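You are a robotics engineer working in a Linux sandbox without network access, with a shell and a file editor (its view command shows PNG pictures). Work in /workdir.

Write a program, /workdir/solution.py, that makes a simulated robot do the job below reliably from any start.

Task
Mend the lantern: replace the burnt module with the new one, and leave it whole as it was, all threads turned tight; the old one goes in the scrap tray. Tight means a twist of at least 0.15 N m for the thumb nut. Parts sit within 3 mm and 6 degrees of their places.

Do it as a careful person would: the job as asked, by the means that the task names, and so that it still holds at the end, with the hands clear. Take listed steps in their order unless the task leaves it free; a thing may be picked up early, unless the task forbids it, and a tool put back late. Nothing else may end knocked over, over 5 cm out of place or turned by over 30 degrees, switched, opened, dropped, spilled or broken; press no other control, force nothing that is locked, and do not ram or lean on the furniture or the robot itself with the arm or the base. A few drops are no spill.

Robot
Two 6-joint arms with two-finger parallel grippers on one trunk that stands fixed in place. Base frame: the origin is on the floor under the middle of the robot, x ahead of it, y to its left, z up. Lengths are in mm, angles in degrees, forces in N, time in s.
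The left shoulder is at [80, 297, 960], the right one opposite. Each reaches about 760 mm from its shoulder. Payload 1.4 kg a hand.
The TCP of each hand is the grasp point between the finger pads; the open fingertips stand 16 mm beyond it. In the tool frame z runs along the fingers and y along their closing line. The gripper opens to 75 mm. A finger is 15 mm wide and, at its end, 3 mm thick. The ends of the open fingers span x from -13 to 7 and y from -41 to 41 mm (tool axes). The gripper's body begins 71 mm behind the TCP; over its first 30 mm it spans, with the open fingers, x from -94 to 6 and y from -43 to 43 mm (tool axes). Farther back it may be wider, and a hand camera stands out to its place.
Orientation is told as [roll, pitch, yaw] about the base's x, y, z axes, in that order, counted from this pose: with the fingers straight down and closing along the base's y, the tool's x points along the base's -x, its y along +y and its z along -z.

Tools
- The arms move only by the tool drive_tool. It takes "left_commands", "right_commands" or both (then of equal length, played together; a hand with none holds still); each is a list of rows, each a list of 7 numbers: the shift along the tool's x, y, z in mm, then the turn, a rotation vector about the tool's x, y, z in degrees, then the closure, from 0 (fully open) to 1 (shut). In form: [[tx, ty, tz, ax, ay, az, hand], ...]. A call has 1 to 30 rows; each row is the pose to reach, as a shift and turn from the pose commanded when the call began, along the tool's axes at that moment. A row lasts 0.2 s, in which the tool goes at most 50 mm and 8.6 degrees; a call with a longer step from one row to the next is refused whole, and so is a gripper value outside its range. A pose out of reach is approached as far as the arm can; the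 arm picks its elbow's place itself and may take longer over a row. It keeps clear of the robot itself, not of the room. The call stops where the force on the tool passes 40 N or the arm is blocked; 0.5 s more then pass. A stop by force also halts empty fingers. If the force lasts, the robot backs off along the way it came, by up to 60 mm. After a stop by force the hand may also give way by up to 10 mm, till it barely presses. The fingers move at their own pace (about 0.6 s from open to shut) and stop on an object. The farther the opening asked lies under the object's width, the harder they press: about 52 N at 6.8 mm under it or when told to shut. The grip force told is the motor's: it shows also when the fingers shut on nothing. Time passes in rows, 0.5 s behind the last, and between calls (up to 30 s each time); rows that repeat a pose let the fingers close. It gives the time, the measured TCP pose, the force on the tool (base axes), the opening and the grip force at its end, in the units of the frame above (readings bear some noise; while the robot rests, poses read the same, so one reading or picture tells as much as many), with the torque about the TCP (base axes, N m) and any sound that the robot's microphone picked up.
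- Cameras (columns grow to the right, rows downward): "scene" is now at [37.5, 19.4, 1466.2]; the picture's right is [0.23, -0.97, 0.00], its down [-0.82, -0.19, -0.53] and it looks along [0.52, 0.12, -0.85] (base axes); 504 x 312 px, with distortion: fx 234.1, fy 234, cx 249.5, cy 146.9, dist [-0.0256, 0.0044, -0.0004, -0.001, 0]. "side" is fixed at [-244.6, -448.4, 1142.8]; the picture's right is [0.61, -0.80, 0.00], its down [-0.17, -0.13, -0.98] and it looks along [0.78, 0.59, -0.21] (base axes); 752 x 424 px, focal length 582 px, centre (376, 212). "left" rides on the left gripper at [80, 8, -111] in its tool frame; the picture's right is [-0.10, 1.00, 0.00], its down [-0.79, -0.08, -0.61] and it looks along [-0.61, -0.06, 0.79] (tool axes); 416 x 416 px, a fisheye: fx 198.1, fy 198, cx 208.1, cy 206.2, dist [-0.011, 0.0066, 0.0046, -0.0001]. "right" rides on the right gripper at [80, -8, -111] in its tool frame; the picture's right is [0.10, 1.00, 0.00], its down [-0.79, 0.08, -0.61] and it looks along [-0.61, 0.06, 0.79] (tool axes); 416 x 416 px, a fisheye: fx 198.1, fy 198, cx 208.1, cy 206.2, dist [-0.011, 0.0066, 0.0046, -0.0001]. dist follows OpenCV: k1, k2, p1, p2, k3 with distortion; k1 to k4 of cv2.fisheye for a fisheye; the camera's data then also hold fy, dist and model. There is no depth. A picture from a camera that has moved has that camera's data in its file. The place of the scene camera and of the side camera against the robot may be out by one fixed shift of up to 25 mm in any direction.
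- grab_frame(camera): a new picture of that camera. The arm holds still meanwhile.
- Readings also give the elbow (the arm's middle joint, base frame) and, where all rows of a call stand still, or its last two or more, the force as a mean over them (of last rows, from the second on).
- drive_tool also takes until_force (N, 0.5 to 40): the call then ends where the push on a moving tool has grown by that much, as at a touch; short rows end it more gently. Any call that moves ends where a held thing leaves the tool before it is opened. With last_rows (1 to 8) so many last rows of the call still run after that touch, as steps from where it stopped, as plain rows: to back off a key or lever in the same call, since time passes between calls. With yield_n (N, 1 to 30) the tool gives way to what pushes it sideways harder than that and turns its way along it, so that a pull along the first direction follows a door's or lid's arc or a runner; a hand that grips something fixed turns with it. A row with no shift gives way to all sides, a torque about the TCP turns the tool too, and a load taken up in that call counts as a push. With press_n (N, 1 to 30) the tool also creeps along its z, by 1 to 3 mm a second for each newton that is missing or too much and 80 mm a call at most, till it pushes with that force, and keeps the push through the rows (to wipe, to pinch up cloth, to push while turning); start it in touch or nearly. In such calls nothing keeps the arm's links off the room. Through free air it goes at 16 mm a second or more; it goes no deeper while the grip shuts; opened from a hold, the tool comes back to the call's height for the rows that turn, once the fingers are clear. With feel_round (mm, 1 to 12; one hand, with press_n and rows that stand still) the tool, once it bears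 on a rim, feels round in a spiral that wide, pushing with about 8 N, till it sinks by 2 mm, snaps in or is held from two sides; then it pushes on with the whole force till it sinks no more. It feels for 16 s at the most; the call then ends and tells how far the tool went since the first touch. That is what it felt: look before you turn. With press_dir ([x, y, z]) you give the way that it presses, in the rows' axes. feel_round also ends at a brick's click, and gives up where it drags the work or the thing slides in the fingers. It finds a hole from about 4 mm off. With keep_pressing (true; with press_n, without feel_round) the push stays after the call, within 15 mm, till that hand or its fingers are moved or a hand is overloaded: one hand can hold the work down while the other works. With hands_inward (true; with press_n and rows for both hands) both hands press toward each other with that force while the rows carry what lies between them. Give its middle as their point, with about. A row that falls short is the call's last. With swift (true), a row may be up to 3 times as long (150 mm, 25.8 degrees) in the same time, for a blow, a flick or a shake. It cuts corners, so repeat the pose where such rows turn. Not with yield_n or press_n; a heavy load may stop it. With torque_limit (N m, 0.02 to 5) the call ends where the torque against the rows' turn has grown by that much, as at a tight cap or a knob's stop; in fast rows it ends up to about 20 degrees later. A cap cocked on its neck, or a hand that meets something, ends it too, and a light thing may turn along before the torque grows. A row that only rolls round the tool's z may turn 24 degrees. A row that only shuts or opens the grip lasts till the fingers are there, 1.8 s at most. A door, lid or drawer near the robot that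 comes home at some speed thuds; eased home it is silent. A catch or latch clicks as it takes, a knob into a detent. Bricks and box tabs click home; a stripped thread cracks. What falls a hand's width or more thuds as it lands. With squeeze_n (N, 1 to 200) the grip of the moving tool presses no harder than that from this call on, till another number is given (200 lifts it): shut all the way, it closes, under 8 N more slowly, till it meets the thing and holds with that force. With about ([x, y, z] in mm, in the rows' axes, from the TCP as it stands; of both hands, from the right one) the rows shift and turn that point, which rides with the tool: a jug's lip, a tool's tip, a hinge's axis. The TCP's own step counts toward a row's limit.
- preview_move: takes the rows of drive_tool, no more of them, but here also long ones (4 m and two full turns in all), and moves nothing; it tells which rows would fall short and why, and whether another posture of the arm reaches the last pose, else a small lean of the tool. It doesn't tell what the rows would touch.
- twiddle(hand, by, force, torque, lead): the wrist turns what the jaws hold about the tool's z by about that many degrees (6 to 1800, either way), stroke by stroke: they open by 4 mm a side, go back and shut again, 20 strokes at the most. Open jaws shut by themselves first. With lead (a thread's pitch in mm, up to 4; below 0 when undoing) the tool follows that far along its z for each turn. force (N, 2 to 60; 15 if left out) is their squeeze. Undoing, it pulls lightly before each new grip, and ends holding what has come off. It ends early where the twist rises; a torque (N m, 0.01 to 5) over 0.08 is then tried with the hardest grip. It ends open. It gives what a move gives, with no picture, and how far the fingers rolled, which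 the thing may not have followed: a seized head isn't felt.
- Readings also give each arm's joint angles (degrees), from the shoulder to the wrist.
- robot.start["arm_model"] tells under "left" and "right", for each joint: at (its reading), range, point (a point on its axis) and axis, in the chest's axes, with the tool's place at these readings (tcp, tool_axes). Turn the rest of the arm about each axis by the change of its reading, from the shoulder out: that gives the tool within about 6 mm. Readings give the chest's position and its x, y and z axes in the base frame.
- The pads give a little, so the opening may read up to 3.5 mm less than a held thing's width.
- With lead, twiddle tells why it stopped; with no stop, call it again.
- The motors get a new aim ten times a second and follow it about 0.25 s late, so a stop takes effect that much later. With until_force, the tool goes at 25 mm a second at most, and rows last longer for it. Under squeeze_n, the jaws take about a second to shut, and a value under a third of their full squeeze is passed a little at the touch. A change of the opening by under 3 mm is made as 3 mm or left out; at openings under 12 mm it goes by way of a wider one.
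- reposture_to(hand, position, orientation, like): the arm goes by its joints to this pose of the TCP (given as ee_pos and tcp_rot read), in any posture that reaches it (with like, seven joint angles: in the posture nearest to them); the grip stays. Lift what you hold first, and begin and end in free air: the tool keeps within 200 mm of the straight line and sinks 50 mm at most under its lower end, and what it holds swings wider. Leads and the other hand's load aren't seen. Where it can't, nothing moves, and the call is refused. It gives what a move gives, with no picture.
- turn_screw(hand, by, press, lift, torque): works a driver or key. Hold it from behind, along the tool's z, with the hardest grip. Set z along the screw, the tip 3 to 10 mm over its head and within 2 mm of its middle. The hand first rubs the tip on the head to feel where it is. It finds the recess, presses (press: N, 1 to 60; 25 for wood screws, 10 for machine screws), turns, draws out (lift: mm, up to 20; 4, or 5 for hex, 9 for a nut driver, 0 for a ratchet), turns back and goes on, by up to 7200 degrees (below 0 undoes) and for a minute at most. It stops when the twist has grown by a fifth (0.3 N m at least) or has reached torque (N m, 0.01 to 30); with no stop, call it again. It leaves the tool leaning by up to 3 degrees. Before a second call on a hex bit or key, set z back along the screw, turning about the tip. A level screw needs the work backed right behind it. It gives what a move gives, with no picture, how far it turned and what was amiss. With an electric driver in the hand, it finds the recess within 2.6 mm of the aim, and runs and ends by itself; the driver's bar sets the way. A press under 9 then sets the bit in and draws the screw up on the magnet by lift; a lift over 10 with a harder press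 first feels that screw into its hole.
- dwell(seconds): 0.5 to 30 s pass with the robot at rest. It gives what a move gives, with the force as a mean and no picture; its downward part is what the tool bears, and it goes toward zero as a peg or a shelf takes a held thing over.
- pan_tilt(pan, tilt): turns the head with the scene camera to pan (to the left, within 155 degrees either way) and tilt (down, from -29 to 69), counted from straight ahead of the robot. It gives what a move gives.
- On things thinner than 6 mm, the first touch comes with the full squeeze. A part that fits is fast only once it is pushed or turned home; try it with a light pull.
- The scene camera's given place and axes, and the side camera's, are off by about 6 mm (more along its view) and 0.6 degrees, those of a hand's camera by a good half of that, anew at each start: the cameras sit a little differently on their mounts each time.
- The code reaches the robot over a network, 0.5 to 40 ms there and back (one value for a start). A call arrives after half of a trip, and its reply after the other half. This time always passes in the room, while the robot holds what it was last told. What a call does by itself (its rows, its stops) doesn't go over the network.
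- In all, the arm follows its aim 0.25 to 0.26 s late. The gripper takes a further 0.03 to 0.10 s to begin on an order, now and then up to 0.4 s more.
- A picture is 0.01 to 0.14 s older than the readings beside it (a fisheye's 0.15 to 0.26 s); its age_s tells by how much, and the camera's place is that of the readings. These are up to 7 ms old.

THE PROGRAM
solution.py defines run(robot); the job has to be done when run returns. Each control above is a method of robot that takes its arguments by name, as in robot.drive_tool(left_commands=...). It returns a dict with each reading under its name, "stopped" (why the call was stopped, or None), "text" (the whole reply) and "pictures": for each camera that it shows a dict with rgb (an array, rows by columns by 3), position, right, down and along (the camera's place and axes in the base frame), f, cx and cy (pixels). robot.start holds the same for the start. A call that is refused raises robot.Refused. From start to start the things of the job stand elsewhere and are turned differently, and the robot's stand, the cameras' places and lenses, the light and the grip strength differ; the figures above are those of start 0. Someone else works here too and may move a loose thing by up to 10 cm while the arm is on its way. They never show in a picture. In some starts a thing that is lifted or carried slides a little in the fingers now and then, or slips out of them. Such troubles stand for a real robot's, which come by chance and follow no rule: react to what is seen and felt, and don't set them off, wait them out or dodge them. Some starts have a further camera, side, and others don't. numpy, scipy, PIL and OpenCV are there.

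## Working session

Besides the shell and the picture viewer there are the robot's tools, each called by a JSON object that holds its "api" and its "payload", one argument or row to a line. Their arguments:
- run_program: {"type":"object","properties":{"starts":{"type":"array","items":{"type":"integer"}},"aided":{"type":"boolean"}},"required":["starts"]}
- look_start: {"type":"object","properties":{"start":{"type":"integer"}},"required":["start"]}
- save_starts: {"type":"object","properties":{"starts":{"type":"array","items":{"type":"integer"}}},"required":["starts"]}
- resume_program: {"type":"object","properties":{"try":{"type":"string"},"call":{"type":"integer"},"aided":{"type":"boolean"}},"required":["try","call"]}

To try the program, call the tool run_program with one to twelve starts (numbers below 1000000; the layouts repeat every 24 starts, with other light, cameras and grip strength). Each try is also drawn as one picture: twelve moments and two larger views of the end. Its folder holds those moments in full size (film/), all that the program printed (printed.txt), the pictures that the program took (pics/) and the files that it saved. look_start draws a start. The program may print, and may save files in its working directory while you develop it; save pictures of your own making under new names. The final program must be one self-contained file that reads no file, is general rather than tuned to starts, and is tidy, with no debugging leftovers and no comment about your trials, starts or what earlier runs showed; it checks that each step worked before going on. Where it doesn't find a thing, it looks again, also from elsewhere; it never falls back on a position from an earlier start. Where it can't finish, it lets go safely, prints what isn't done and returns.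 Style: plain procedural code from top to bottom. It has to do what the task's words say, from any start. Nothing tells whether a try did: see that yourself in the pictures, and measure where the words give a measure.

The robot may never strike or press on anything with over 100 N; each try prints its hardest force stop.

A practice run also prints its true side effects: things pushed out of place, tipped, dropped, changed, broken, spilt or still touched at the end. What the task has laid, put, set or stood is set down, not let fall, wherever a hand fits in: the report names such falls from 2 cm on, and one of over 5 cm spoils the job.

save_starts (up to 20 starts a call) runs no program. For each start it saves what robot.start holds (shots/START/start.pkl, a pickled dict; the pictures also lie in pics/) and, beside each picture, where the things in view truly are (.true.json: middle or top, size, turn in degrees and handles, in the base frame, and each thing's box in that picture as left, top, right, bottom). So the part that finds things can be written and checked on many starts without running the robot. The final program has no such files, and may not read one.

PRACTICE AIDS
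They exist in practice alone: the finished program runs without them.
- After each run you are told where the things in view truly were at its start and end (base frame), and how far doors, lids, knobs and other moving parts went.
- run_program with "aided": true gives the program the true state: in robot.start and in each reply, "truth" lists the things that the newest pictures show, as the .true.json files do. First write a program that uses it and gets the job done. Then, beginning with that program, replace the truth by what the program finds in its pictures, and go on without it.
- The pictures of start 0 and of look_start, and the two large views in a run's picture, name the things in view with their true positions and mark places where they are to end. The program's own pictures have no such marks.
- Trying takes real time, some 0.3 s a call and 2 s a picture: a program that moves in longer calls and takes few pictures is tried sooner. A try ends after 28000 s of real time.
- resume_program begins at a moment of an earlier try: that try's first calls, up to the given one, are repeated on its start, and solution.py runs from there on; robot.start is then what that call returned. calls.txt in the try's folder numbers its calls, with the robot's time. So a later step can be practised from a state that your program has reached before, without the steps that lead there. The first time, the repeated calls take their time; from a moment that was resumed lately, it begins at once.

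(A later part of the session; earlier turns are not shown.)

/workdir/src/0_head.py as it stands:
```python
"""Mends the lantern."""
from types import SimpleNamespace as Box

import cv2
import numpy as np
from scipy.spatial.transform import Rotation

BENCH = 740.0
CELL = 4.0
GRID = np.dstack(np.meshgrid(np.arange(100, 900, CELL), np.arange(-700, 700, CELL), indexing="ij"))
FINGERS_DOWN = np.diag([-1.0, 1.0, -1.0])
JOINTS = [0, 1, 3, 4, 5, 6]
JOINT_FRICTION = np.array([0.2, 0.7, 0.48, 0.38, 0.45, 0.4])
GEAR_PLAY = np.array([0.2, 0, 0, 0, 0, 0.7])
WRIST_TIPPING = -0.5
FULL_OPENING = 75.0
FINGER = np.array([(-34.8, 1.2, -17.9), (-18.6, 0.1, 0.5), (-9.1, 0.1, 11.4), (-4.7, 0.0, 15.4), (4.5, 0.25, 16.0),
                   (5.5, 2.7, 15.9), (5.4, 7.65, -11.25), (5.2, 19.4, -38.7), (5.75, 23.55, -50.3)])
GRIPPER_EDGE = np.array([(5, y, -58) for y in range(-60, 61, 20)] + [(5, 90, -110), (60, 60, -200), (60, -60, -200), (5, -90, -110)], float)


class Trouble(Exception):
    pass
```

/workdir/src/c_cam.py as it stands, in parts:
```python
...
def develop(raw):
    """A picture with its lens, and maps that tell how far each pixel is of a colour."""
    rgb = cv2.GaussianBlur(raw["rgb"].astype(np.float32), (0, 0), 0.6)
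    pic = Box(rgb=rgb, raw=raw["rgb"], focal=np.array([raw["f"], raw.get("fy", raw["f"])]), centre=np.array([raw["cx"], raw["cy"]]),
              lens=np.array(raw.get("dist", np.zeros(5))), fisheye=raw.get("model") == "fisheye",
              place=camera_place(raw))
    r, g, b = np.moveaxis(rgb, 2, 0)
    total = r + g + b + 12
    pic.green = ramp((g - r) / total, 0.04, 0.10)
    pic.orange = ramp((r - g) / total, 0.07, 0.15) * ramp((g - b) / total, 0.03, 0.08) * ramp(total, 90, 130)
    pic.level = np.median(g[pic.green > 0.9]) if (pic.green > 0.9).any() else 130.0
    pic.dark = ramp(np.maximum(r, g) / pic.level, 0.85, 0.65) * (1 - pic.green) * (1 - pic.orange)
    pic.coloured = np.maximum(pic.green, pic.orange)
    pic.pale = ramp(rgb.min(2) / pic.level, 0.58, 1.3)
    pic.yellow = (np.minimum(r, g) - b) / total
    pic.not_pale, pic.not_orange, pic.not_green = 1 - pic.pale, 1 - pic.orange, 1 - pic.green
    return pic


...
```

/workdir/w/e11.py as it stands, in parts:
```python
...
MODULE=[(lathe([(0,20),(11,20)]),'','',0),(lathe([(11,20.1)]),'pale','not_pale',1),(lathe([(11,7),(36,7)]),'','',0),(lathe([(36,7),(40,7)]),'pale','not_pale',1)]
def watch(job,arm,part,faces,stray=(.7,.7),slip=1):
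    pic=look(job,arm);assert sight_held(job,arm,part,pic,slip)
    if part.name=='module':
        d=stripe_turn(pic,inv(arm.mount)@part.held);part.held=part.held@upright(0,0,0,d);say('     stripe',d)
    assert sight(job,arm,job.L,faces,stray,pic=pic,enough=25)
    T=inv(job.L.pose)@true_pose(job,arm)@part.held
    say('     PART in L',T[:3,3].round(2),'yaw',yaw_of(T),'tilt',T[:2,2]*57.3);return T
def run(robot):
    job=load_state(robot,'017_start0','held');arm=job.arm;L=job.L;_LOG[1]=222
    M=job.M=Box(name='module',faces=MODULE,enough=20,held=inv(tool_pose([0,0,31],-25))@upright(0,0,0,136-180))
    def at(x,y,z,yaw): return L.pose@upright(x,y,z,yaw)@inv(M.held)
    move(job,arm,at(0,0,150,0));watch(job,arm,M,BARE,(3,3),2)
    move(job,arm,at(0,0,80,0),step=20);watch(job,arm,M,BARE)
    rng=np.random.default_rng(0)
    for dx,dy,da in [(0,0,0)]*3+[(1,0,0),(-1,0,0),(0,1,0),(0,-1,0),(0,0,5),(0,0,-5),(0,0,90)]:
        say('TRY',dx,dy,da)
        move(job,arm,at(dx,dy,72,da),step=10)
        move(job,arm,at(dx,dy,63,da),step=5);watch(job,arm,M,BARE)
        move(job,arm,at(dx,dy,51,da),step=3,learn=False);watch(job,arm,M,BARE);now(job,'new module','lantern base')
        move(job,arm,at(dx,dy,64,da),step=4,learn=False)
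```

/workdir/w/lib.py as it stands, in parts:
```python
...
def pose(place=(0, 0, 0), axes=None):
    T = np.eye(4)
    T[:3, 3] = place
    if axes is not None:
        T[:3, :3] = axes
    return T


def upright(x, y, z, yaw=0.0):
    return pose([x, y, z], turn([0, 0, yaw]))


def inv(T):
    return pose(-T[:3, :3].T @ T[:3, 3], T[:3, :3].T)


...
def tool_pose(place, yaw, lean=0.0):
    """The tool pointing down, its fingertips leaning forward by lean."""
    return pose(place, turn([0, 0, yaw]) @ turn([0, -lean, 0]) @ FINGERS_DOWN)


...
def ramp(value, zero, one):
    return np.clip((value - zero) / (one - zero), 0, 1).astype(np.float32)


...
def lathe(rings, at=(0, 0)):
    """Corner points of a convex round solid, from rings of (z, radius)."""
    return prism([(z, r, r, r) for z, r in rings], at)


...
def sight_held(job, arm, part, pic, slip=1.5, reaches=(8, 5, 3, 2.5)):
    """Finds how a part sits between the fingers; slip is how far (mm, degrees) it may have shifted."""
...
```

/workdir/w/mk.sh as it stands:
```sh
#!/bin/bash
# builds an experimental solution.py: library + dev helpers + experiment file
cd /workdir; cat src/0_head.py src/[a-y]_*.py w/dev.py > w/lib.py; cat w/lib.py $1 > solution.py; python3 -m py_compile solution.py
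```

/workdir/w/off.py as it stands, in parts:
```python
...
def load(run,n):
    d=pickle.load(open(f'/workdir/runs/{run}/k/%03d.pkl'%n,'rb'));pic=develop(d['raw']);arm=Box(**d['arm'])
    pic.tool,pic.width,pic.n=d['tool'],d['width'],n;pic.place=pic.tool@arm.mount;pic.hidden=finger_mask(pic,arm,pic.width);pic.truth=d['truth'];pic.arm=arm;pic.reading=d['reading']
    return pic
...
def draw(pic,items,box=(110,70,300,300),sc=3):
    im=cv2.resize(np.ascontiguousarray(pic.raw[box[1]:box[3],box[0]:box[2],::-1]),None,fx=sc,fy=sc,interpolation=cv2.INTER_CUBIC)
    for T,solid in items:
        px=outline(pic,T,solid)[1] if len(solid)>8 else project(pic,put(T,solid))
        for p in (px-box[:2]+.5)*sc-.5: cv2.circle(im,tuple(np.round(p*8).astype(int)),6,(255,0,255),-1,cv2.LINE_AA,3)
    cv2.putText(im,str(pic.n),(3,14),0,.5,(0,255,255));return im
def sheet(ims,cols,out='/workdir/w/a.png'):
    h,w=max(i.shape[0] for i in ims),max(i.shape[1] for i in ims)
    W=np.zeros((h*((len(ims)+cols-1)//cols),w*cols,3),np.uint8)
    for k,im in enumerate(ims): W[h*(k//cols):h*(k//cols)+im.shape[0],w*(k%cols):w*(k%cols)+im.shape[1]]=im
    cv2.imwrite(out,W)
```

```bash
cd /workdir; cat w/e5.py; echo ------; cat w/e6.py; echo -----; cat w/e7.py; echo -----; cat w/e8.py; echo ----; cat w/e10.py; echo; cat w/km.py w/off.py w/tab.py
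```

```text
BASE=prism([(z,62.03,36.2,23.9) for z in (6.5,44.5)])
HOOD=prism([(z,61.6,29.35,23.1) for z in (112.1,115.05)])
NUTS=[lathe([(121.1,12.05),(131,12.05)],(s*47,0)) for s in(-1,1)]
FACES=[(BASE,'orange','green',1),(HOOD,'orange','green',1),(NUTS[0],'dark','coloured',1),(NUTS[1],'dark','coloured',1)]
ALL=('thumb nut','lantern base','lantern hood','lantern globe','cone reflector','burnt module','new module')
def down(job,arm,p,yaw,lean=0,**k):
    return move(job,arm,tool_pose(p,yaw,lean),**k)
def stroke(job,arm,N,z0,z1,a,b,width,wait,**k):
    n=int(abs(b-a)/20)+1
    path=[tool_pose([*N[:2],BENCH+z0],a)]*wait+[tool_pose([*N[:2],BENCH+z0+(z1-z0)*i/n],a+(b-a)*i/n) for i in range(1,n+1)]
    path+=path[-1:]
    return follow(job,arm,path,[1-width/75]*len(path),swift=True,**k)
def here(job,arm):
    T=true_pose(job,arm);return T[:3,3],tool_yaw(T)
def rise(job,arm,z,step=15,**k):
    p,y=here(job,arm);return down(job,arm,[*p[:2],BENCH+z],y,step=step,**k)
def rel(job,arm):
    T=inv(job.L.pose)@true_pose(job,arm);say('     tool in L',T[:3,3].round(1),turn_of(T[:3,:3]@FINGERS_DOWN).round(1))
def run(robot):
    job=Box(robot=robot,reading=robot.start);arm=job.arm=make_arm(job,'left');t0=time.time()
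    tr=[t for t in robot.start['truth'] if t['name']=='lantern base'][0]
    L=job.L=Box(name='L',pose=upright(*tr['centre'][:2],740,tr['yaw']))
    down(job,arm,[350,340,930],0)
    f=fit_mount(arm,look(job,arm));say(f.x,f.rms,f.support);arm.mount=inv(f.T)
    down(job,arm,put(L.pose,[0,0,175]),0);assert sight(job,arm,L,FACES,(6,3),(16,10,6,4,2.5))
    for s,spot in((-1,(350,350)),(1,(350,400))):
        N=put(L.pose,[47*s,0,0]);mid=bearing(N[:2]-[60,300]);a,b=mid-108,mid+108
        down(job,arm,N+[0,0,160],b,width=44);sight(job,arm,L,FACES)
        down(job,arm,N+[0,0,155],a,width=44);sight(job,arm,L,FACES)
        N=put(L.pose,[47*s,0,0]);z=135.
        down(job,arm,N+[0,0,z],a,step=8);assert sight(job,arm,L,FACES);rel(job,arm)
        for k in range(14):
            N=put(L.pose,[47*s,0,0])
            stroke(job,arm,N,z,z+.6+(2.5 if k>=10 else 0),a,b,18,3);z+=.6;now(job,'thumb nut','lantern base')
            if k>=10:
                rise(job,arm,z+6,step=3,learn=False);now(job,'thumb nut','lantern base')
                o,P=arm.offset.copy(),arm.spread.copy()
                sight(job,arm,L,FACES[:2],(3,3));rel(job,arm)
                if put(inv(L.pose),here(job,arm)[0])[2]>z+3.5 and [t for t in job.truth if t['name']=='lantern base'][0]['tilt']<1: break
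                arm.offset,arm.spread=o,P
                rise(job,arm,z,step=3,learn=False)
            stroke(job,arm,N,z,z,b,a,44,2)
            if k%3==0: assert sight(job,arm,L,FACES[:2],(3,3));rel(job,arm)
        rise(job,arm,175,step=8);sight(job,arm,L,FACES[:2],(2,2));now(job,'thumb nut','lantern base')
        down(job,arm,[*spot,915],0);look(job,arm)
        down(job,arm,[*spot,740+19+15],0);look(job,arm)
        down(job,arm,[*spot,740+19-2],0,step=5,learn=False);now(job,'thumb nut');look(job,arm)
        set_grip(job,arm,44,2);look(job,arm);now(job,'thumb nut')
        rise(job,arm,60);look(job,arm);rise(job,arm,175,step=35)
        save_state(job,'n%d'%s)
    say(time.time()-t0)
------
BASE=prism([(z,62.03,36.2,23.9) for z in (6.5,44.5)])
HOOD=prism([(z,61.6,29.35,23.1) for z in (112.1,115.05)])
NUTS=[lathe([(121.1,12.05),(131,12.05)],(s*47,0)) for s in(-1,1)]
FACES=[(BASE,'orange','green',1),(HOOD,'orange','green',1),(NUTS[0],'dark','coloured',1),(NUTS[1],'dark','coloured',1)]
ALL=('thumb nut','lantern base','lantern hood','lantern globe','cone reflector','burnt module','new module')
def down(job,arm,p,yaw,lean=0,**k):
    return move(job,arm,tool_pose(p,yaw,lean),**k)
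def stroke(job,arm,N,z0,z1,a,b,width,wait,**k):
    n=int(abs(b-a)/20)+1
    path=[tool_pose([*N[:2],BENCH+z0],a)]*wait+[tool_pose([*N[:2],BENCH+z0+(z1-z0)*i/n],a+(b-a)*i/n) for i in range(1,n+1)]
    path+=path[-1:]
    return follow(job,arm,path,[1-width/75]*len(path),swift=True,**k)
def here(job,arm):
    T=true_pose(job,arm);return T[:3,3],tool_yaw(T)
def rise(job,arm,z,step=15,**k):
    p,y=here(job,arm);return down(job,arm,[*p[:2],BENCH+z],y,step=step,**k)
def rel(job,arm):
    T=inv(job.L.pose)@true_pose(job,arm);say('     tool in L',T[:3,3].round(1),turn_of(T[:3,:3]@FINGERS_DOWN).round(1))
def run(robot):
    job=load_state(robot,'011_start0','n1');arm=job.arm;L=job.L;_LOG[1]=98
    y=yaw_of(L.pose)
    down(job,arm,put(L.pose,[0,0,165]),y+90,width=75);sight(job,arm,L,FACES[:2],(3,3))
    down(job,arm,put(L.pose,[0,0,165]),y);sight(job,arm,L,FACES[:2]);y=yaw_of(L.pose)
    down(job,arm,put(L.pose,[0,0,125]),y,step=10);sight(job,arm,L,FACES[:2]);rel(job,arm)
    set_grip(job,arm,52,3);look(job,arm);now(job,*ALL)
    rise(job,arm,135,step=4);look(job,arm);now(job,*ALL)
    rise(job,arm,170,step=10);look(job,arm);now(job,*ALL)
    save_state(job,'hoodup')
    down(job,arm,[450,400,910],0);look(job,arm)
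    down(job,arm,[450,400,740+21+15],0);look(job,arm)
    down(job,arm,[450,400,740+21-2],0,step=5,learn=False);look(job,arm);now(job,'lantern hood')
    set_grip(job,arm,75,3);look(job,arm);now(job,'lantern hood')
    rise(job,arm,70);look(job,arm);rise(job,arm,165,step=35);look(job,arm)
    for dy in (90,-60,0):
        down(job,arm,put(L.pose,[0,0,150]),y+dy);sight(job,arm,L,FACES[:1],(3,3))
    now(job,*ALL)
    save_state(job,'hood')
-----
BASE=prism([(z,62.03,36.2,23.9) for z in (6.5,44.5)])
HOOD=prism([(z,61.6,29.35,23.1) for z in (112.1,115.05)])
NUTS=[lathe([(121.1,12.05),(131,12.05)],(s*47,0)) for s in(-1,1)]
FACES=[(BASE,'orange','green',1),(HOOD,'orange','green',1),(NUTS[0],'dark','coloured',1),(NUTS[1],'dark','coloured',1)]
ALL=('thumb nut','lantern base','lantern hood','lantern globe','cone reflector','burnt module','new module')
def down(job,arm,p,yaw,lean=0,**k):
    return move(job,arm,tool_pose(p,yaw,lean),**k)
def stroke(job,arm,N,z0,z1,a,b,width,wait,**k):
    n=int(abs(b-a)/20)+1
    path=[tool_pose([*N[:2],BENCH+z0],a)]*wait+[tool_pose([*N[:2],BENCH+z0+(z1-z0)*i/n],a+(b-a)*i/n) for i in range(1,n+1)]
    path+=path[-1:]
    return follow(job,arm,path,[1-width/75]*len(path),swift=True,**k)
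def here(job,arm):
    T=true_pose(job,arm);return T[:3,3],tool_yaw(T)
def rise(job,arm,z,step=15,**k):
    p,y=here(job,arm);return down(job,arm,[*p[:2],BENCH+z],y,step=step,**k)
def rel(job,arm):
    T=inv(job.L.pose)@true_pose(job,arm);say('     tool in L',T[:3,3].round(1),turn_of(T[:3,:3]@FINGERS_DOWN).round(1))
def park(job,arm,spot,z,width,name,yaw=0):
    down(job,arm,[*spot,740+190],yaw)
    down(job,arm,[*spot,740+z+15],yaw);look(job,arm)
    down(job,arm,[*spot,740+z-2],yaw,step=5,learn=False);now(job,name)
    set_grip(job,arm,width,3);look(job,arm);now(job,name)
    rise(job,arm,z+50);look(job,arm);rise(job,arm,175,step=35)
def run(robot):
    job=load_state(robot,'012_start0','hood');arm=job.arm;L=job.L;_LOG[1]=128
    y=yaw_of(L.pose)
    down(job,arm,put(L.pose,[0,0,100]),y,step=10);sight(job,arm,L,FACES[:1]);rel(job,arm)
    set_grip(job,arm,53,3);look(job,arm);now(job,'lantern globe','lantern base')
    rise(job,arm,115,step=4);look(job,arm);now(job,'lantern globe','lantern base')
    rise(job,arm,190,step=15);look(job,arm);now(job,'lantern globe','lantern base')
    park(job,arm,(400,90),54,75,'lantern globe',-20)
    save_state(job,'globe')
    down(job,arm,put(L.pose,[0,0,150]),y+80);sight(job,arm,L,FACES[:1],(3,3))
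    down(job,arm,put(L.pose,[0,0,150]),y);sight(job,arm,L,FACES[:1]);y=yaw_of(L.pose)
    down(job,arm,put(L.pose,[0,0,110]),y,step=15);sight(job,arm,L,FACES[:1]);rel(job,arm)
    down(job,arm,put(L.pose,[0,0,160]),y,step=25)
    down(job,arm,put(L.pose,[0,0,160]),y+70)
    down(job,arm,put(L.pose,[0,0,150]),y+70,lean=30);look(job,arm)
    down(job,arm,put(L.pose,[-15,-40,100]),y+70,lean=35);look(job,arm)
    down(job,arm,put(L.pose,[0,0,160]),y+70)
    save_state(job,'view')
    job.robot.grab_frame(camera='side')
-----
BASE=prism([(z,62.03,36.2,23.9) for z in (6.5,44.5)])
HOOD=prism([(z,61.6,29.35,23.1) for z in (112.1,115.05)])
NUTS=[lathe([(121.1,12.05),(131,12.05)],(s*47,0)) for s in(-1,1)]
FACES=[(BASE,'orange','green',1),(HOOD,'orange','green',1),(NUTS[0],'dark','coloured',1),(NUTS[1],'dark','coloured',1)]
ALL=('thumb nut','lantern base','lantern hood','lantern globe','cone reflector','burnt module','new module')
def down(job,arm,p,yaw,lean=0,**k):
    return move(job,arm,tool_pose(p,yaw,lean),**k)
def stroke(job,arm,N,z0,z1,a,b,width,wait,**k):
    n=int(abs(b-a)/20)+1
    path=[tool_pose([*N[:2],BENCH+z0],a)]*wait+[tool_pose([*N[:2],BENCH+z0+(z1-z0)*i/n],a+(b-a)*i/n) for i in range(1,n+1)]
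    path+=path[-1:]
    return follow(job,arm,path,[1-width/75]*len(path),swift=True,**k)
def here(job,arm):
    T=true_pose(job,arm);return T[:3,3],tool_yaw(T)
def rise(job,arm,z,step=15,**k):
    p,y=here(job,arm);return down(job,arm,[*p[:2],BENCH+z],y,step=step,**k)
def rel(job,arm):
    T=inv(job.L.pose)@true_pose(job,arm);say('     tool in L',T[:3,3].round(1),turn_of(T[:3,:3]@FINGERS_DOWN).round(1))
def park(job,arm,spot,z,width,name,yaw=0):
    down(job,arm,[*spot,740+190],yaw)
    down(job,arm,[*spot,740+z+15],yaw);look(job,arm)
    down(job,arm,[*spot,740+z-2],yaw,step=5,learn=False);now(job,name)
    set_grip(job,arm,width,3);look(job,arm);now(job,name)
    rise(job,arm,z+50);look(job,arm);rise(job,arm,175,step=35)
def run(robot):
    job=load_state(robot,'013_start0','globe');arm=job.arm;L=job.L;_LOG[1]=145
    y=yaw_of(L.pose)
    down(job,arm,put(L.pose,[0,0,150]),y);sight(job,arm,L,FACES[:1],(3,3));y=yaw_of(L.pose)
    down(job,arm,put(L.pose,[0,0,75]),y,step=15,width=62);sight(job,arm,L,FACES[:1]);rel(job,arm)
    N=('cone reflector','lantern base','burnt module')
    set_grip(job,arm,40,3);look(job,arm);now(job,*N)
    rise(job,arm,85,step=3);look(job,arm);now(job,*N)
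    rise(job,arm,115,step=6);look(job,arm);now(job,*N)
    rise(job,arm,180,step=20);look(job,arm);now(job,*N)
    park(job,arm,(340,150),12+2,62,'cone reflector',-20)
    save_state(job,'refl')
    down(job,arm,put(L.pose,[0,0,160]),y+85,width=75);sight(job,arm,L,FACES[:1],(3,3))
    down(job,arm,put(L.pose,[0,-30,160]),y+85,lean=25);look(job,arm)
    down(job,arm,put(L.pose,[0,0,160]),y);sight(job,arm,L,FACES[:1]);y=yaw_of(L.pose)
    down(job,arm,put(L.pose,[0,0,85]),y,step=15,width=40);sight(job,arm,L,FACES[:1]);rel(job,arm)
    save_state(job,'overmod')
    set_grip(job,arm,6,3);look(job,arm);now(job,*N)
    for z in (88,92,100,130):
        rise(job,arm,z,step=3 if z<110 else 10,learn=False);look(job,arm);now(job,*N)
    save_state(job,'mod')
----
BASE=prism([(z,62.03,36.2,23.9) for z in (6.5,44.5)])
HOOD=prism([(z,61.6,29.35,23.1) for z in (112.1,115.05)])
NUTS=[lathe([(121.1,12.05),(131,12.05)],(s*47,0)) for s in(-1,1)]
FACES=[(BASE,'orange','green',1),(HOOD,'orange','green',1),(NUTS[0],'dark','coloured',1),(NUTS[1],'dark','coloured',1)]
ALL=('thumb nut','lantern base','lantern hood','lantern globe','cone reflector','burnt module','new module')
def down(job,arm,p,yaw,lean=0,**k):
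    return move(job,arm,tool_pose(p,yaw,lean),**k)
def stroke(job,arm,N,z0,z1,a,b,width,wait,**k):
    n=int(abs(b-a)/20)+1
    path=[tool_pose([*N[:2],BENCH+z0],a)]*wait+[tool_pose([*N[:2],BENCH+z0+(z1-z0)*i/n],a+(b-a)*i/n) for i in range(1,n+1)]
    path+=path[-1:]
    return follow(job,arm,path,[1-width/75]*len(path),swift=True,**k)
def here(job,arm):
    T=true_pose(job,arm);return T[:3,3],tool_yaw(T)
def rise(job,arm,z,step=15,**k):
    p,y=here(job,arm);return down(job,arm,[*p[:2],BENCH+z],y,step=step,**k)
def rel(job,arm):
    T=inv(job.L.pose)@true_pose(job,arm);say('     tool in L',T[:3,3].round(1),turn_of(T[:3,:3]@FINGERS_DOWN).round(1))
def park(job,arm,spot,z,width,name,yaw=0):
    down(job,arm,[*spot,740+190],yaw)
    down(job,arm,[*spot,740+z+15],yaw);look(job,arm)
    down(job,arm,[*spot,740+z-2],yaw,step=5,learn=False);now(job,name)
    set_grip(job,arm,width,3);look(job,arm);now(job,name)
    rise(job,arm,z+50);look(job,arm);rise(job,arm,175,step=35)
def run(robot):
    job=load_state(robot,'017_start0','held');arm=job.arm;L=job.L;_LOG[1]=222
    st=pickle.load(open('/workdir/shots/0/start.pkl','rb'))
    right=make_arm(Box(robot=Box(start=st),reading=st),'right')
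    move(job,arm,pose([400,60,1000],turn([-70,0,0])@tool_pose([0,0,0],-20)[:3,:3]));now(job,'new module')
    down(job,right,[380,-150,960],70,lean=20);look(job,right)
    down(job,right,[400,-5,970],80,lean=50);look(job,right)
    down(job,right,[400,20,955],80,lean=55);look(job,right);now(job,'new module')

import sys,pickle,cv2,numpy as np
# km.py out cols scale box run n n n ...
out,cols,sc,box,run=sys.argv[1],int(sys.argv[2]),float(sys.argv[3]),sys.argv[4],sys.argv[5]
ims=[]
for n in sys.argv[6:]:
    r=run
    if '/' in n: r,n=n.split('/')
    im=pickle.load(open(f'runs/{r}/k/%03d.pkl'%int(n),'rb'))['raw']['rgb'][...,::-1]
    if box!='-':
        x0,y0,x1,y1=map(int,box.split(','));im=im[y0:y1,x0:x1]
    im=cv2.resize(np.ascontiguousarray(im),None,fx=sc,fy=sc,interpolation=cv2.INTER_CUBIC);cv2.putText(im,n,(3,14),0,.5,(0,255,255));ims.append(im)
h,w=max(i.shape[0] for i in ims),max(i.shape[1] for i in ims)
W=np.zeros((h*((len(ims)+cols-1)//cols),w*cols,3),np.uint8)
for k,im in enumerate(ims): W[h*(k//cols):h*(k//cols)+im.shape[0],w*(k%cols):w*(k%cols)+im.shape[1]]=im
cv2.imwrite(out,W)
import sys;sys.path.insert(0,'/workdir/w')
from lib import *
from scipy.optimize import least_squares
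def load(run,n):
    d=pickle.load(open(f'/workdir/runs/{run}/k/%03d.pkl'%n,'rb'));pic=develop(d['raw']);arm=Box(**d['arm'])
    pic.tool,pic.width,pic.n=d['tool'],d['width'],n;pic.place=pic.tool@arm.mount;pic.hidden=finger_mask(pic,arm,pic.width);pic.truth=d['truth'];pic.arm=arm;pic.reading=d['reading']
    return pic
def tr(pic,name,k=0):
    t=[t for t in pic.truth if t['name']==name and 'centre' in t][k];return upright(*t['centre'][:2],t['foot_top_z'][0],t['yaw'])
def fit6(pic,T0,faces,sig=(6,6,3,1,1,3),reaches=(10,6,4,2.5,2.5),mid=60):
    return fit_edges(pic,lambda x:T0@pose([0,0,mid])@pose(x[:3],turn(x[3:]))@pose([0,0,-mid]),lambda T,r:solid_edges(pic,T,faces,r,pic.hidden),np.diag(sig)**2.,reaches)
def draw(pic,items,box=(110,70,300,300),sc=3):
    im=cv2.resize(np.ascontiguousarray(pic.raw[box[1]:box[3],box[0]:box[2],::-1]),None,fx=sc,fy=sc,interpolation=cv2.INTER_CUBIC)
    for T,solid in items:
        px=outline(pic,T,solid)[1] if len(solid)>8 else project(pic,put(T,solid))
        for p in (px-box[:2]+.5)*sc-.5: cv2.circle(im,tuple(np.round(p*8).astype(int)),6,(255,0,255),-1,cv2.LINE_AA,3)
    cv2.putText(im,str(pic.n),(3,14),0,.5,(0,255,255));return im
def sheet(ims,cols,out='/workdir/w/a.png'):
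    h,w=max(i.shape[0] for i in ims),max(i.shape[1] for i in ims)
    W=np.zeros((h*((len(ims)+cols-1)//cols),w*cols,3),np.uint8)
    for k,im in enumerate(ims): W[h*(k//cols):h*(k//cols)+im.shape[0],w*(k%cols):w*(k%cols)+im.shape[1]]=im
    cv2.imwrite(out,W)
import json,numpy as np,glob,pickle
def things(s):
    D={}
    for f in glob.glob(f'shots/{s}/pics/000_*.true.json'):
        for t in json.load(open(f))['things']:
            if 'centre' in t: D.setdefault(t['name'],[]);  D[t['name']]+=[t] if all(u['centre']!=t['centre'] for u in D[t['name']]) else []
    return D
if __name__=='__main__':
  for s in range(24):
    D=things(s);o=f'{s:2d} '
    for n in('lantern base','new module','scrap tray','leaflet'):
        for t in D.get(n,[])[:1]:
            c=np.array(t['centre'][:2]);o+=f"| {n[-6:]} {c[0]:4.0f},{c[1]:4.0f} y{t['yaw']:4.0f} "
            if n!='leaflet': o+=f"L{np.hypot(*(c-[60,300])):4.0f} R{np.hypot(*(c-[60,-300])):4.0f} "
    print(o,[int(t['yaw']) for t in D.get('thumb nut',[])])
```

```bash
cd /workdir; cat runs/019_start0/log.txt | cut -c1-250; tail -20 runs/017_start0/log.txt | cut -c1-250; python3 w/tab.py
```

```text
  . 223 t 325.0 6 l [428.4 233.  919.8] -11.0 F [-3.9, 0.1, -1.1] [0.03, -0.06, 0.04] o 13.0 38.5 
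  HELD 224 module rms 0.81 sup 19 / 88 dx [ 3.72  0.25 -3.94  0.08  1.28 -0.  ] at [ 4.4  0.2 27. ] tilt 1.3
  . 213 t 315.4 4 l [469.8 105.5 887.9] -25.3 F [-0.7, -0.1, -1.1] [-0.01, -0.07, 0.03] o 39.8 0.0 
  . 214 t 316.7 4 l [472.8 104.5 808.1] -25.0 F [-4.9, 2.1, 0.5] [0.0, -0.04, -0.04] o 39.8 0.0 
  . 216 t 318.3 5 l [472.  105.4 770.5] -24.8 F [-2.4, 0.8, 1.5] [0.01, 0.03, 0.03] o 39.8 0.1 
  . 218 t 319.8 3 l [472.3 105.4 770.5] -24.8 F [1.0, -0.3, 1.5] [-0.02, 0.0, 0.01] o 13.0 38.9 
      NOW module 478,108,760 136 t0 f740;
  . 220 t 321.6 6 l [472.9 106.4 837.4] -24.9 F [0.3, 0.7, -1.8] [-0.06, -0.03, -0.02] o 13.0 38.4 
  . 221 t 323.3 6 l [418.2  90.2 970. ] -24.9 F [3.9, -2.6, 1.3] [-0.03, 0.0, -0.03] o 13.0 38.5 
      NOW module 424,89,960 136 t15 f935;
STATE held after call 222
 0 | n base  429, 232 y -31 L 375 R 647 | module  556, 151 y 125 L 518 R 670 | p tray  544,  12 y-176 L 563 R 576  [-31, -31]
 1 | n base  451, 111 y -46 L 434 R 567 | module  409,-118 y-117 L 545 R 394 | p tray  515,-170 y -90 L 654 R 473  [-46, -46]
 2 | n base  503, 239 y -75 L 447 R 698 | module  399,  11 y 108 L 445 R 460 | p tray  543,  27 y  15 L 555 R 583  [-75, -75]
 3 | n base  524, 231 y -73 L 469 R 705 | module  490, 413 y  74 L 445 R 833 | p tray  294, 192 y -39 L 258 R 545  [-73, -73]
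 4 | n base  391, 114 y -54 L 380 R 530 | module  506,  78 y  95 L 498 R 585 | p tray  353, -60 y-178 L 464 R 379  [-54, -54]
 5 | n base  487,  50 y -62 L 495 R 552 | module  582, 242 y 156 L 525 R 752 | p tray  615,-170 y -90 L 727 R 570  [-62, -62]
 6 | n base  503,  55 y-160 L 506 R 568 | module  486, 257 y -35 L 428 R 701 | p tray  515,-170 y -90 L 654 R 473  [-160, -160]
 7 | n base  395, 180 y-110 L 356 R 585 | module  658, 298 y -52 L 598 R 846 | p tray  605,  39 y 101 L 604 R 642  [-110, -110]
 8 | n base  316,-106 y-114 L 480 R 321 | module  526, 229 y 111 L 471 R 705 | p tray  536,  43 y -73 L 541 R 587  [-114, -114]
 9 | n base  432, 107 y -61 L 419 R 551 | module  457, -25 y 123 L 513 R 483 | p tray  565, -70 y -90 L 626 R 555  [-61, -61]
10 | n base  456, -72 y -85 L 543 R 457 | module  565, 202 y  45 L 514 R 712 | p tray  615, -70 y -90 L 667 R 601  [-85, -85]
11 | n base  496, 205 y -41 L 446 R 667 | module  415, -26 y-170 L 482 R 448 | p tray  515,-170 y -90 L 654 R 473  [-41, -41]
12 | n base  442, -66 y -80 L 529 R 448 | module  581, 180 y -49 L 535 R 708 | p tray  600, -46 y-179 L 641 R 597  [-80, -80]
13 | n base  497,  82 y-121 L 488 R 580 | module  353, 184 y  91 L 315 R 566 | p tray  465, -70 y -90 L 549 R 466 | eaflet  705, 120 y -92  [-121, -121]
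14 | n base  453,  45 y-110 L 468 R 523 | module  546, 268 y  89 L 487 R 748 | p tray  615,-170 y -90 L 727 R 570  [-110, -110]
15 | n base  406,  71 y -99 L 415 R 507 | module  486, 385 y-112 L 434 R 807 | p tray  565, -20 y -90 L 598 R 577  [-99, -99]
16 | n base  515, 156 y -64 L 477 R 644 | module  697, 150 y -98 L 654 R 780 | p tray  599, -30 y 161 L 632 R 603  [-64, -64]
17 | n base  449,  -9 y -95 L 497 R 486 | module  411, 108 y-164 L 400 R 538 | p tray  618, -51 y 149 L 659 R 611  [-95, -95]
18 | n base  391, 258 y -58 L 334 R 649 | module  383,  56 y 104 L 405 R 481 | p tray  505,  48 y-142 L 511 R 565  [-58, -58]
19 | n base  480, 272 y -98 L 421 R 710 | module  623, 265 y 117 L 564 R 798 | p tray  519,  91 y 129 L 504 R 603  [-98, -98]
20 | n base  528, 209 y-138 L 477 R 691 | module  376, -39 y 169 L 463 R 410 | p tray  539,  51 y 164 L 540 R 594  [-138, -138]
21 | n base  483, -52 y -25 L 550 R 490 | module  345,  85 y 165 L 357 R 479 | p tray  515,-220 y -90 L 691 R 462  [-25, -25]
22 | n base  386, 221 y-123 L 335 R 615 | module  443, 415 y-163 L 400 R 811 | p tray  397,  40 y  96 L 426 R 479  [-123, -123]
23 | n base  363, -35 y -84 L 452 R 403 | module  298,-318 y-138 L 662 R 239 | p tray  404,-262 y  90 L 659 R 346 | eaflet  643,-392 y-135  [-84, -84]
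```

View /workdir/start0/pics/000_scene.png

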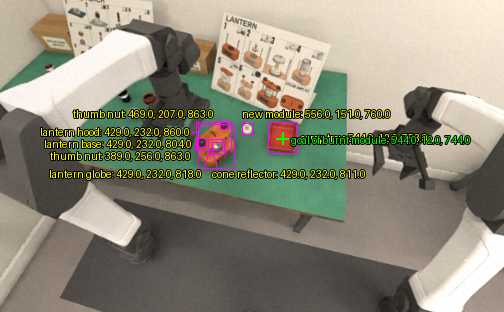

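```bash
cd /workdir; python3 - <<'E'
s=open('w/e11.py').read()
s=s.replace("held=inv(tool_pose([0,0,31],-25))@upright(0,0,0,136-180))","held=pose([4.4,0,-3.5])@inv(tool_pose([0,0,31],-25))@upright(0,0,0,136-180))").replace("enough=20","enough=12")
open('w/e11.py','w').write(s)
E
w/mk.sh w/e11.py; python3 - <<'E'
import sys;sys.path.insert(0,'/workdir/w')
from off import *
pic=load('019_start0',224);arm=pic.arm
MODULE=[(lathe([(0,20),(11,20)]),'','',0),(lathe([(11,20.1)]),'pale','not_pale',1),(lathe([(11,7),(36,7)]),'','',0),(lathe([(36,7),(40,7)]),'pale','not_pale',1)]
M=Box(name='module',faces=MODULE,enough=5,held=pose([4.4,0,-3.5])@inv(tool_pose([0,0,31],-25))@upright(0,0,0,136-180))
h0=pic.hidden.copy()
print(sight_held(None,arm,M,pic,2),M.held)
sheet([draw(pic,[(inv(arm.mount)@M.held,f[0]) for f in MODULE],box=(130,130,290,290),sc=5)],1)
E
```

```text
True [[-0.95 -0.33 -0.01  5.24]
 [-0.33  0.95  0.    0.32]
 [ 0.01  0.   -1.   24.85]
 [ 0.    0.    0.    1.  ]]
```

View /workdir/w/a.png

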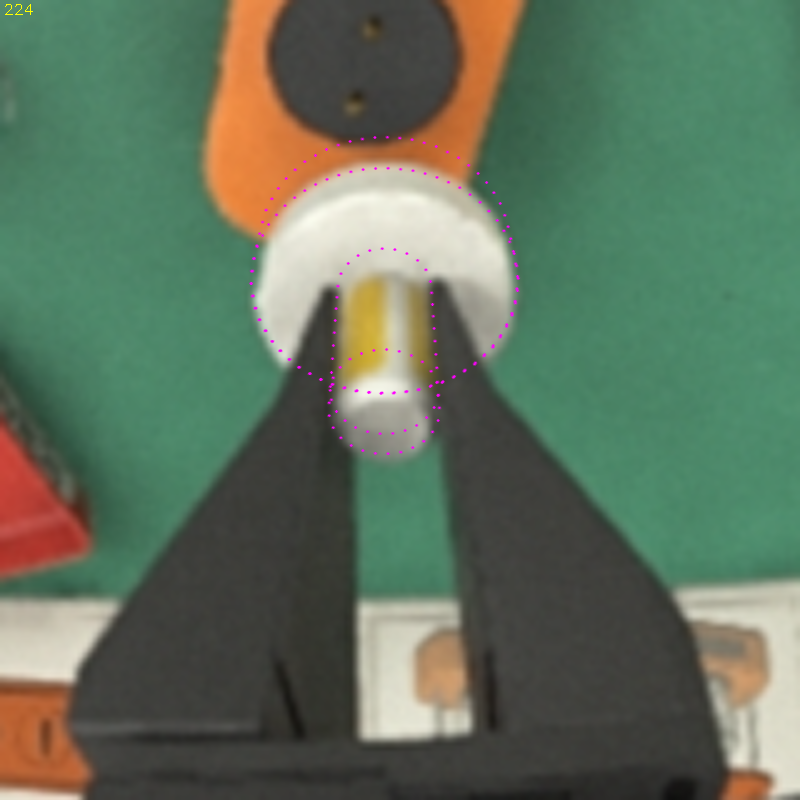

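```bash
cd /workdir; ls runs/017_start0/k runs/018_start0/k runs/016_start0/k runs/015_start0/k runs/014_start0/k; python3 w/km.py w/a.png 4 2.5 150,110,270,270 017_start0 215 217 219 222 019_start0/224 014_start0/176 014_start0/178 014_start0/184
```

```text
runs/014_start0/k:
147.pkl
149.pkl
151.pkl
153.pkl
155.pkl
157.pkl
160.pkl
163.pkl
165.pkl
168.pkl
170.pkl
172.pkl
174.pkl
176.pkl
178.pkl
180.pkl
182.pkl
184.pkl

runs/015_start0/k:
186.pkl
189.pkl
192.pkl
194.pkl
197.pkl
199.pkl
202.pkl
204.pkl
206.pkl
209.pkl
211.pkl

runs/017_start0/k:
215.pkl
217.pkl
219.pkl
222.pkl

runs/018_start0/k:
225.pkl
227.pkl
229.pklls: cannot access 'runs/016_start0/k': No such file or directory
```

View /workdir/w/a.png

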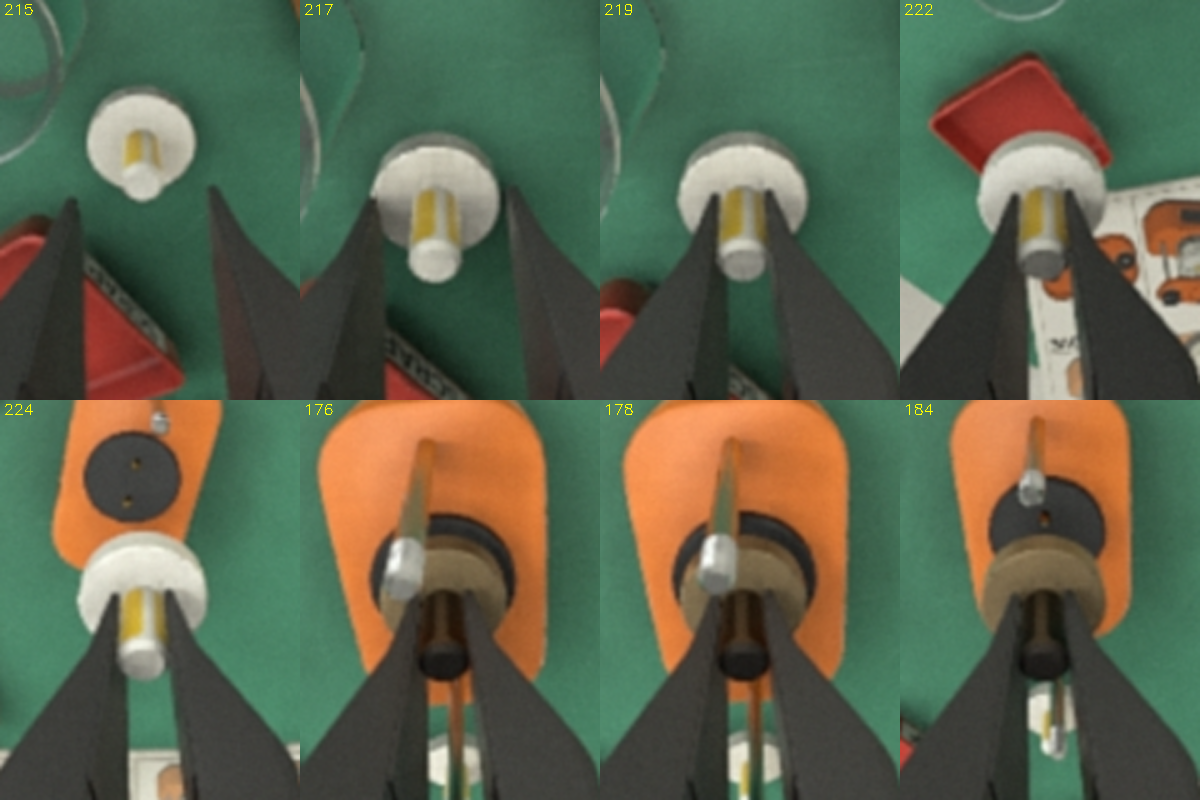

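```bash
cd /workdir; python3 - <<'E'
import sys;sys.path.insert(0,'/workdir/w')
from off import *
for run,n,x,y0 in (('017_start0',215,206,139),('017_start0',217,205,157),('017_start0',219,207,157),('019_start0',224,207,157)):
    pic=load(run,n);print(n,pic.level)
    print(' '.join('%d,%d,%d'%tuple(pic.rgb[y,x]) for y in range(y0,y0+16)))
    print(' '.join('%.2f'%((pic.rgb[y,x,1]-pic.rgb[y,x,0])/(pic.rgb[y,x].sum()+12)) for y in range(y0,y0+16)))
E
```

```text
215 122.284386
58,98,77 57,96,75 56,93,72 58,92,72 65,93,75 79,99,84 95,106,94 108,115,103 137,141,129 178,179,167 205,204,191 212,210,197 213,210,196 212,210,195 211,209,194 208,206,191
0.16 0.16 0.16 0.14 0.11 0.07 0.04 0.02 0.01 0.00 -0.00 -0.00 -0.00 -0.00 -0.00 -0.00
217 126.33003
62,103,81 62,102,81 60,100,79 58,96,76 62,95,76 76,101,84 96,112,96 108,118,104 112,118,105 112,116,102 117,119,105 148,148,134 195,193,178 209,206,190 203,199,182 198,195,178
0.16 0.16 0.16 0.16 0.14 0.09 0.05 0.03 0.02 0.01 0.01 -0.00 -0.00 -0.01 -0.01 -0.01
219 128.16704
64,107,85 64,105,84 62,104,82 61,102,80 67,101,81 87,111,93 114,126,112 127,132,119 129,132,119 131,134,121 147,148,134 177,177,162 204,203,187 215,213,197 216,214,198 216,214,198
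0.16 0.16 0.16 0.16 0.13 0.08 0.03 0.02 0.01 0.01 0.00 0.00 -0.00 -0.00 -0.00 -0.00
224 136.47174
78,59,47 109,70,46 148,89,52 168,99,54 174,111,68 189,144,110 207,184,160 207,199,179 203,201,182 202,201,183 209,208,190 223,221,204 234,233,217 237,237,222 237,237,222 236,236,221
-0.10 -0.16 -0.19 -0.21 -0.17 -0.10 -0.04 -0.01 -0.00 -0.00 -0.00 -0.00 -0.00 -0.00 0.00 0.00
```

```bash
cd /workdir; python3 - <<'E'
s=open('src/c_cam.py').read()
s=s.replace("""    pic.orange = ramp((r - g) / total, 0.07, 0.15) * ramp((g - b) / total, 0.03, 0.08) * ramp(total, 90, 130)
""","""    warm = ramp((r - g) / total, 0.07, 0.15) * ramp(total, 90, 130)
    pic.orange = warm * ramp((g - b) / total, 0.03, 0.08)
""")
s=s.replace("""    pic.coloured = np.maximum(pic.green, pic.orange)
""","""    pic.coloured = np.maximum(pic.green, warm)
    pic.grey = (1 - pic.coloured) * (1 - pic.dark)
    pic.not_grey = 1 - pic.grey
""")
s=s.replace("* (1 - pic.green) * (1 - pic.orange)","* (1 - pic.green) * (1 - warm)")
open('src/c_cam.py','w').write(s)
for f in ('w/ehead.py','w/e11.py'):
    s=open(f).read()
    import re
    s=re.sub(r"MODULE=.*\n","MODULE=[(lathe([(0,20),(11,20)]),'grey','not_grey',1),(lathe([(11,7),(36,7)]),'','',0),(lathe([(36,7),(40,7)]),'grey','not_grey',1)]\n",s)
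    s=s.replace("pose([4.4,0,-3.5])@","")
    open(f,'w').write(s)
E
w/mk.sh w/e11.py; python3 - <<'E'
import sys;sys.path.insert(0,'/workdir/w')
from off import *
MODULE=[(lathe([(0,20),(11,20)]),'grey','not_grey',1),(lathe([(11,7),(36,7)]),'','',0),(lathe([(36,7),(40,7)]),'grey','not_grey',1)]
ims=[]
for run,n in (('017_start0',219),('017_start0',222),('019_start0',224)):
  pic=load(run,n);arm=pic.arm
  M=Box(name='module',faces=MODULE,enough=5,held=inv(tool_pose([0,0,31],-25))@upright(0,0,0,136-180))
  import lib
  lib.seen_held=lambda j,a,p,pic,f:print(f.support,f.count,f.rms,f.x)
  print(sight_held(None,arm,M,pic,2),M.held[:3,3])
  ims+=[draw(pic,[(inv(arm.mount)@M.held,f[0]) for f in MODULE],box=(160,140,260,240),sc=4)]
sheet(ims,3)
E
```

```text
44.44194412231445 89 0.30764635884348684 [-0.32 -0.19 -1.96 -0.   -2.08  0.  ]
True [-1.44 -0.19 29.02]
38.113250732421875 89 0.16844331602327087 [-0.16 -0.15 -3.09  0.02 -0.5   0.01]
True [-0.43 -0.15 27.91]
48.073429107666016 89 0.19471000048896908 [ 0.32 -0.11 -2.49  0.06 -2.4   0.01]
True [-0.97 -0.14 28.49]
```

View /workdir/w/a.png

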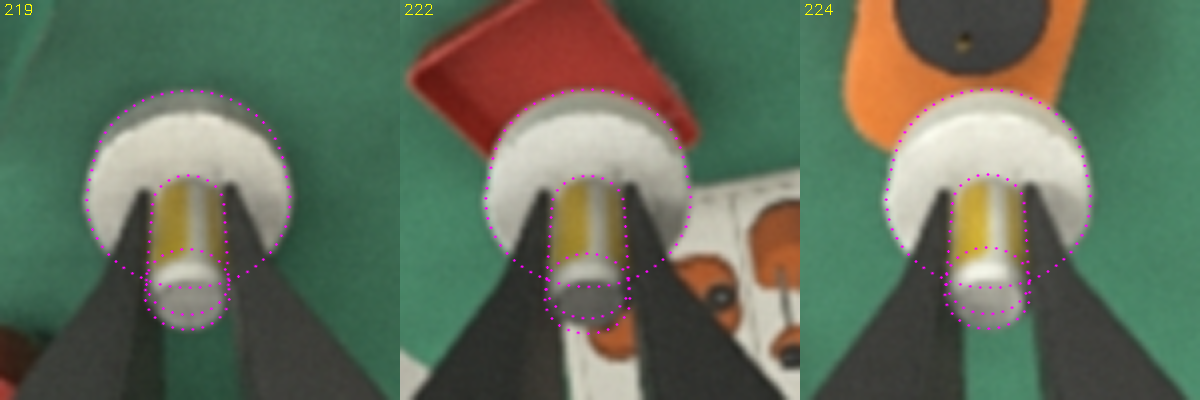

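```bash
cd /workdir; sed -i 's/watch(job,arm,M,BARE,(3,3),2)/watch(job,arm,M,BARE,(3,3),.5)/; s/def watch(job,arm,part,faces,stray=(.7,.7),slip=1)/def watch(job,arm,part,faces,stray=(.7,.7),slip=.2)/' w/e11.py; w/mk.sh w/e11.py
```

```text
(no output)
```

{"api": "resume_program", "payload": {
  "try": "runs/017_start0",
  "call": 222,
  "aided": true
}}

```text
start 0: the program ran to its end; ended at 388 s after 64 calls; force stops 1, the hardest at 40 N; side effects: ln led is still touched; picture: runs/020_start0/film.png
truly, at the start (base frame, mm): lantern base middle [429.0, 232.0, 804.0], turned -31.0 degrees; new module middle [556.0, 151.0, 760.0], turned 125.0 degrees; cone reflector middle [429.0, 232.0, 811.0], turned -31.0 degrees; lantern globe middle [429.0, 232.0, 818.0], turned -31.0 degrees; lantern hood middle [429.0, 232.0, 860.0], turned -31.0 degrees; thumb nut middle [389.0, 256.0, 863.0], turned -31.0 degrees; thumb nut middle [469.0, 207.0, 863.0], turned -31.0 degrees; burnt module middle [429.0, 232.0, 812.0], turned -31.0 degrees; scrap tray top [544.0, 12.0, 744.0], turned -176.0 degrees; scrap tray middle [544.0, 12.0, 753.0], turned -176.0 degrees
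truly, at the end (base frame, mm): lantern base middle [432.0, 219.0, 804.0], turned -16.0 degrees; new module middle [440.0, 216.0, 821.0], turned -106.0 degrees; cone reflector middle [348.0, 157.0, 748.0], turned -21.0 degrees; lantern globe middle [411.0, 89.0, 772.0], turned -17.0 degrees; lantern hood middle [454.0, 399.0, 756.0], turned 0.0 degrees; thumb nut middle [352.0, 351.0, 747.0], turned 97.0 degrees; thumb nut middle [353.0, 398.0, 747.0], turned 113.0 degrees; burnt module middle [352.0, 480.0, 760.0], turned 32.0 degrees; scrap tray top [544.0, 12.0, 744.0], turned -176.0 degrees; scrap tray middle [544.0, 12.0, 753.0], turned -176.0 degrees; leaflet middle [779.0, 130.0, 873.0], turned -105.0 degrees; wide reflector middle [525.0, 610.0, 751.0], turned -90.0 degrees; round lens middle [435.0, 620.0, 745.0], turned -90.0 degrees; torch bezel middle [615.0, 590.0, 750.0], turned -90.0 degrees
```

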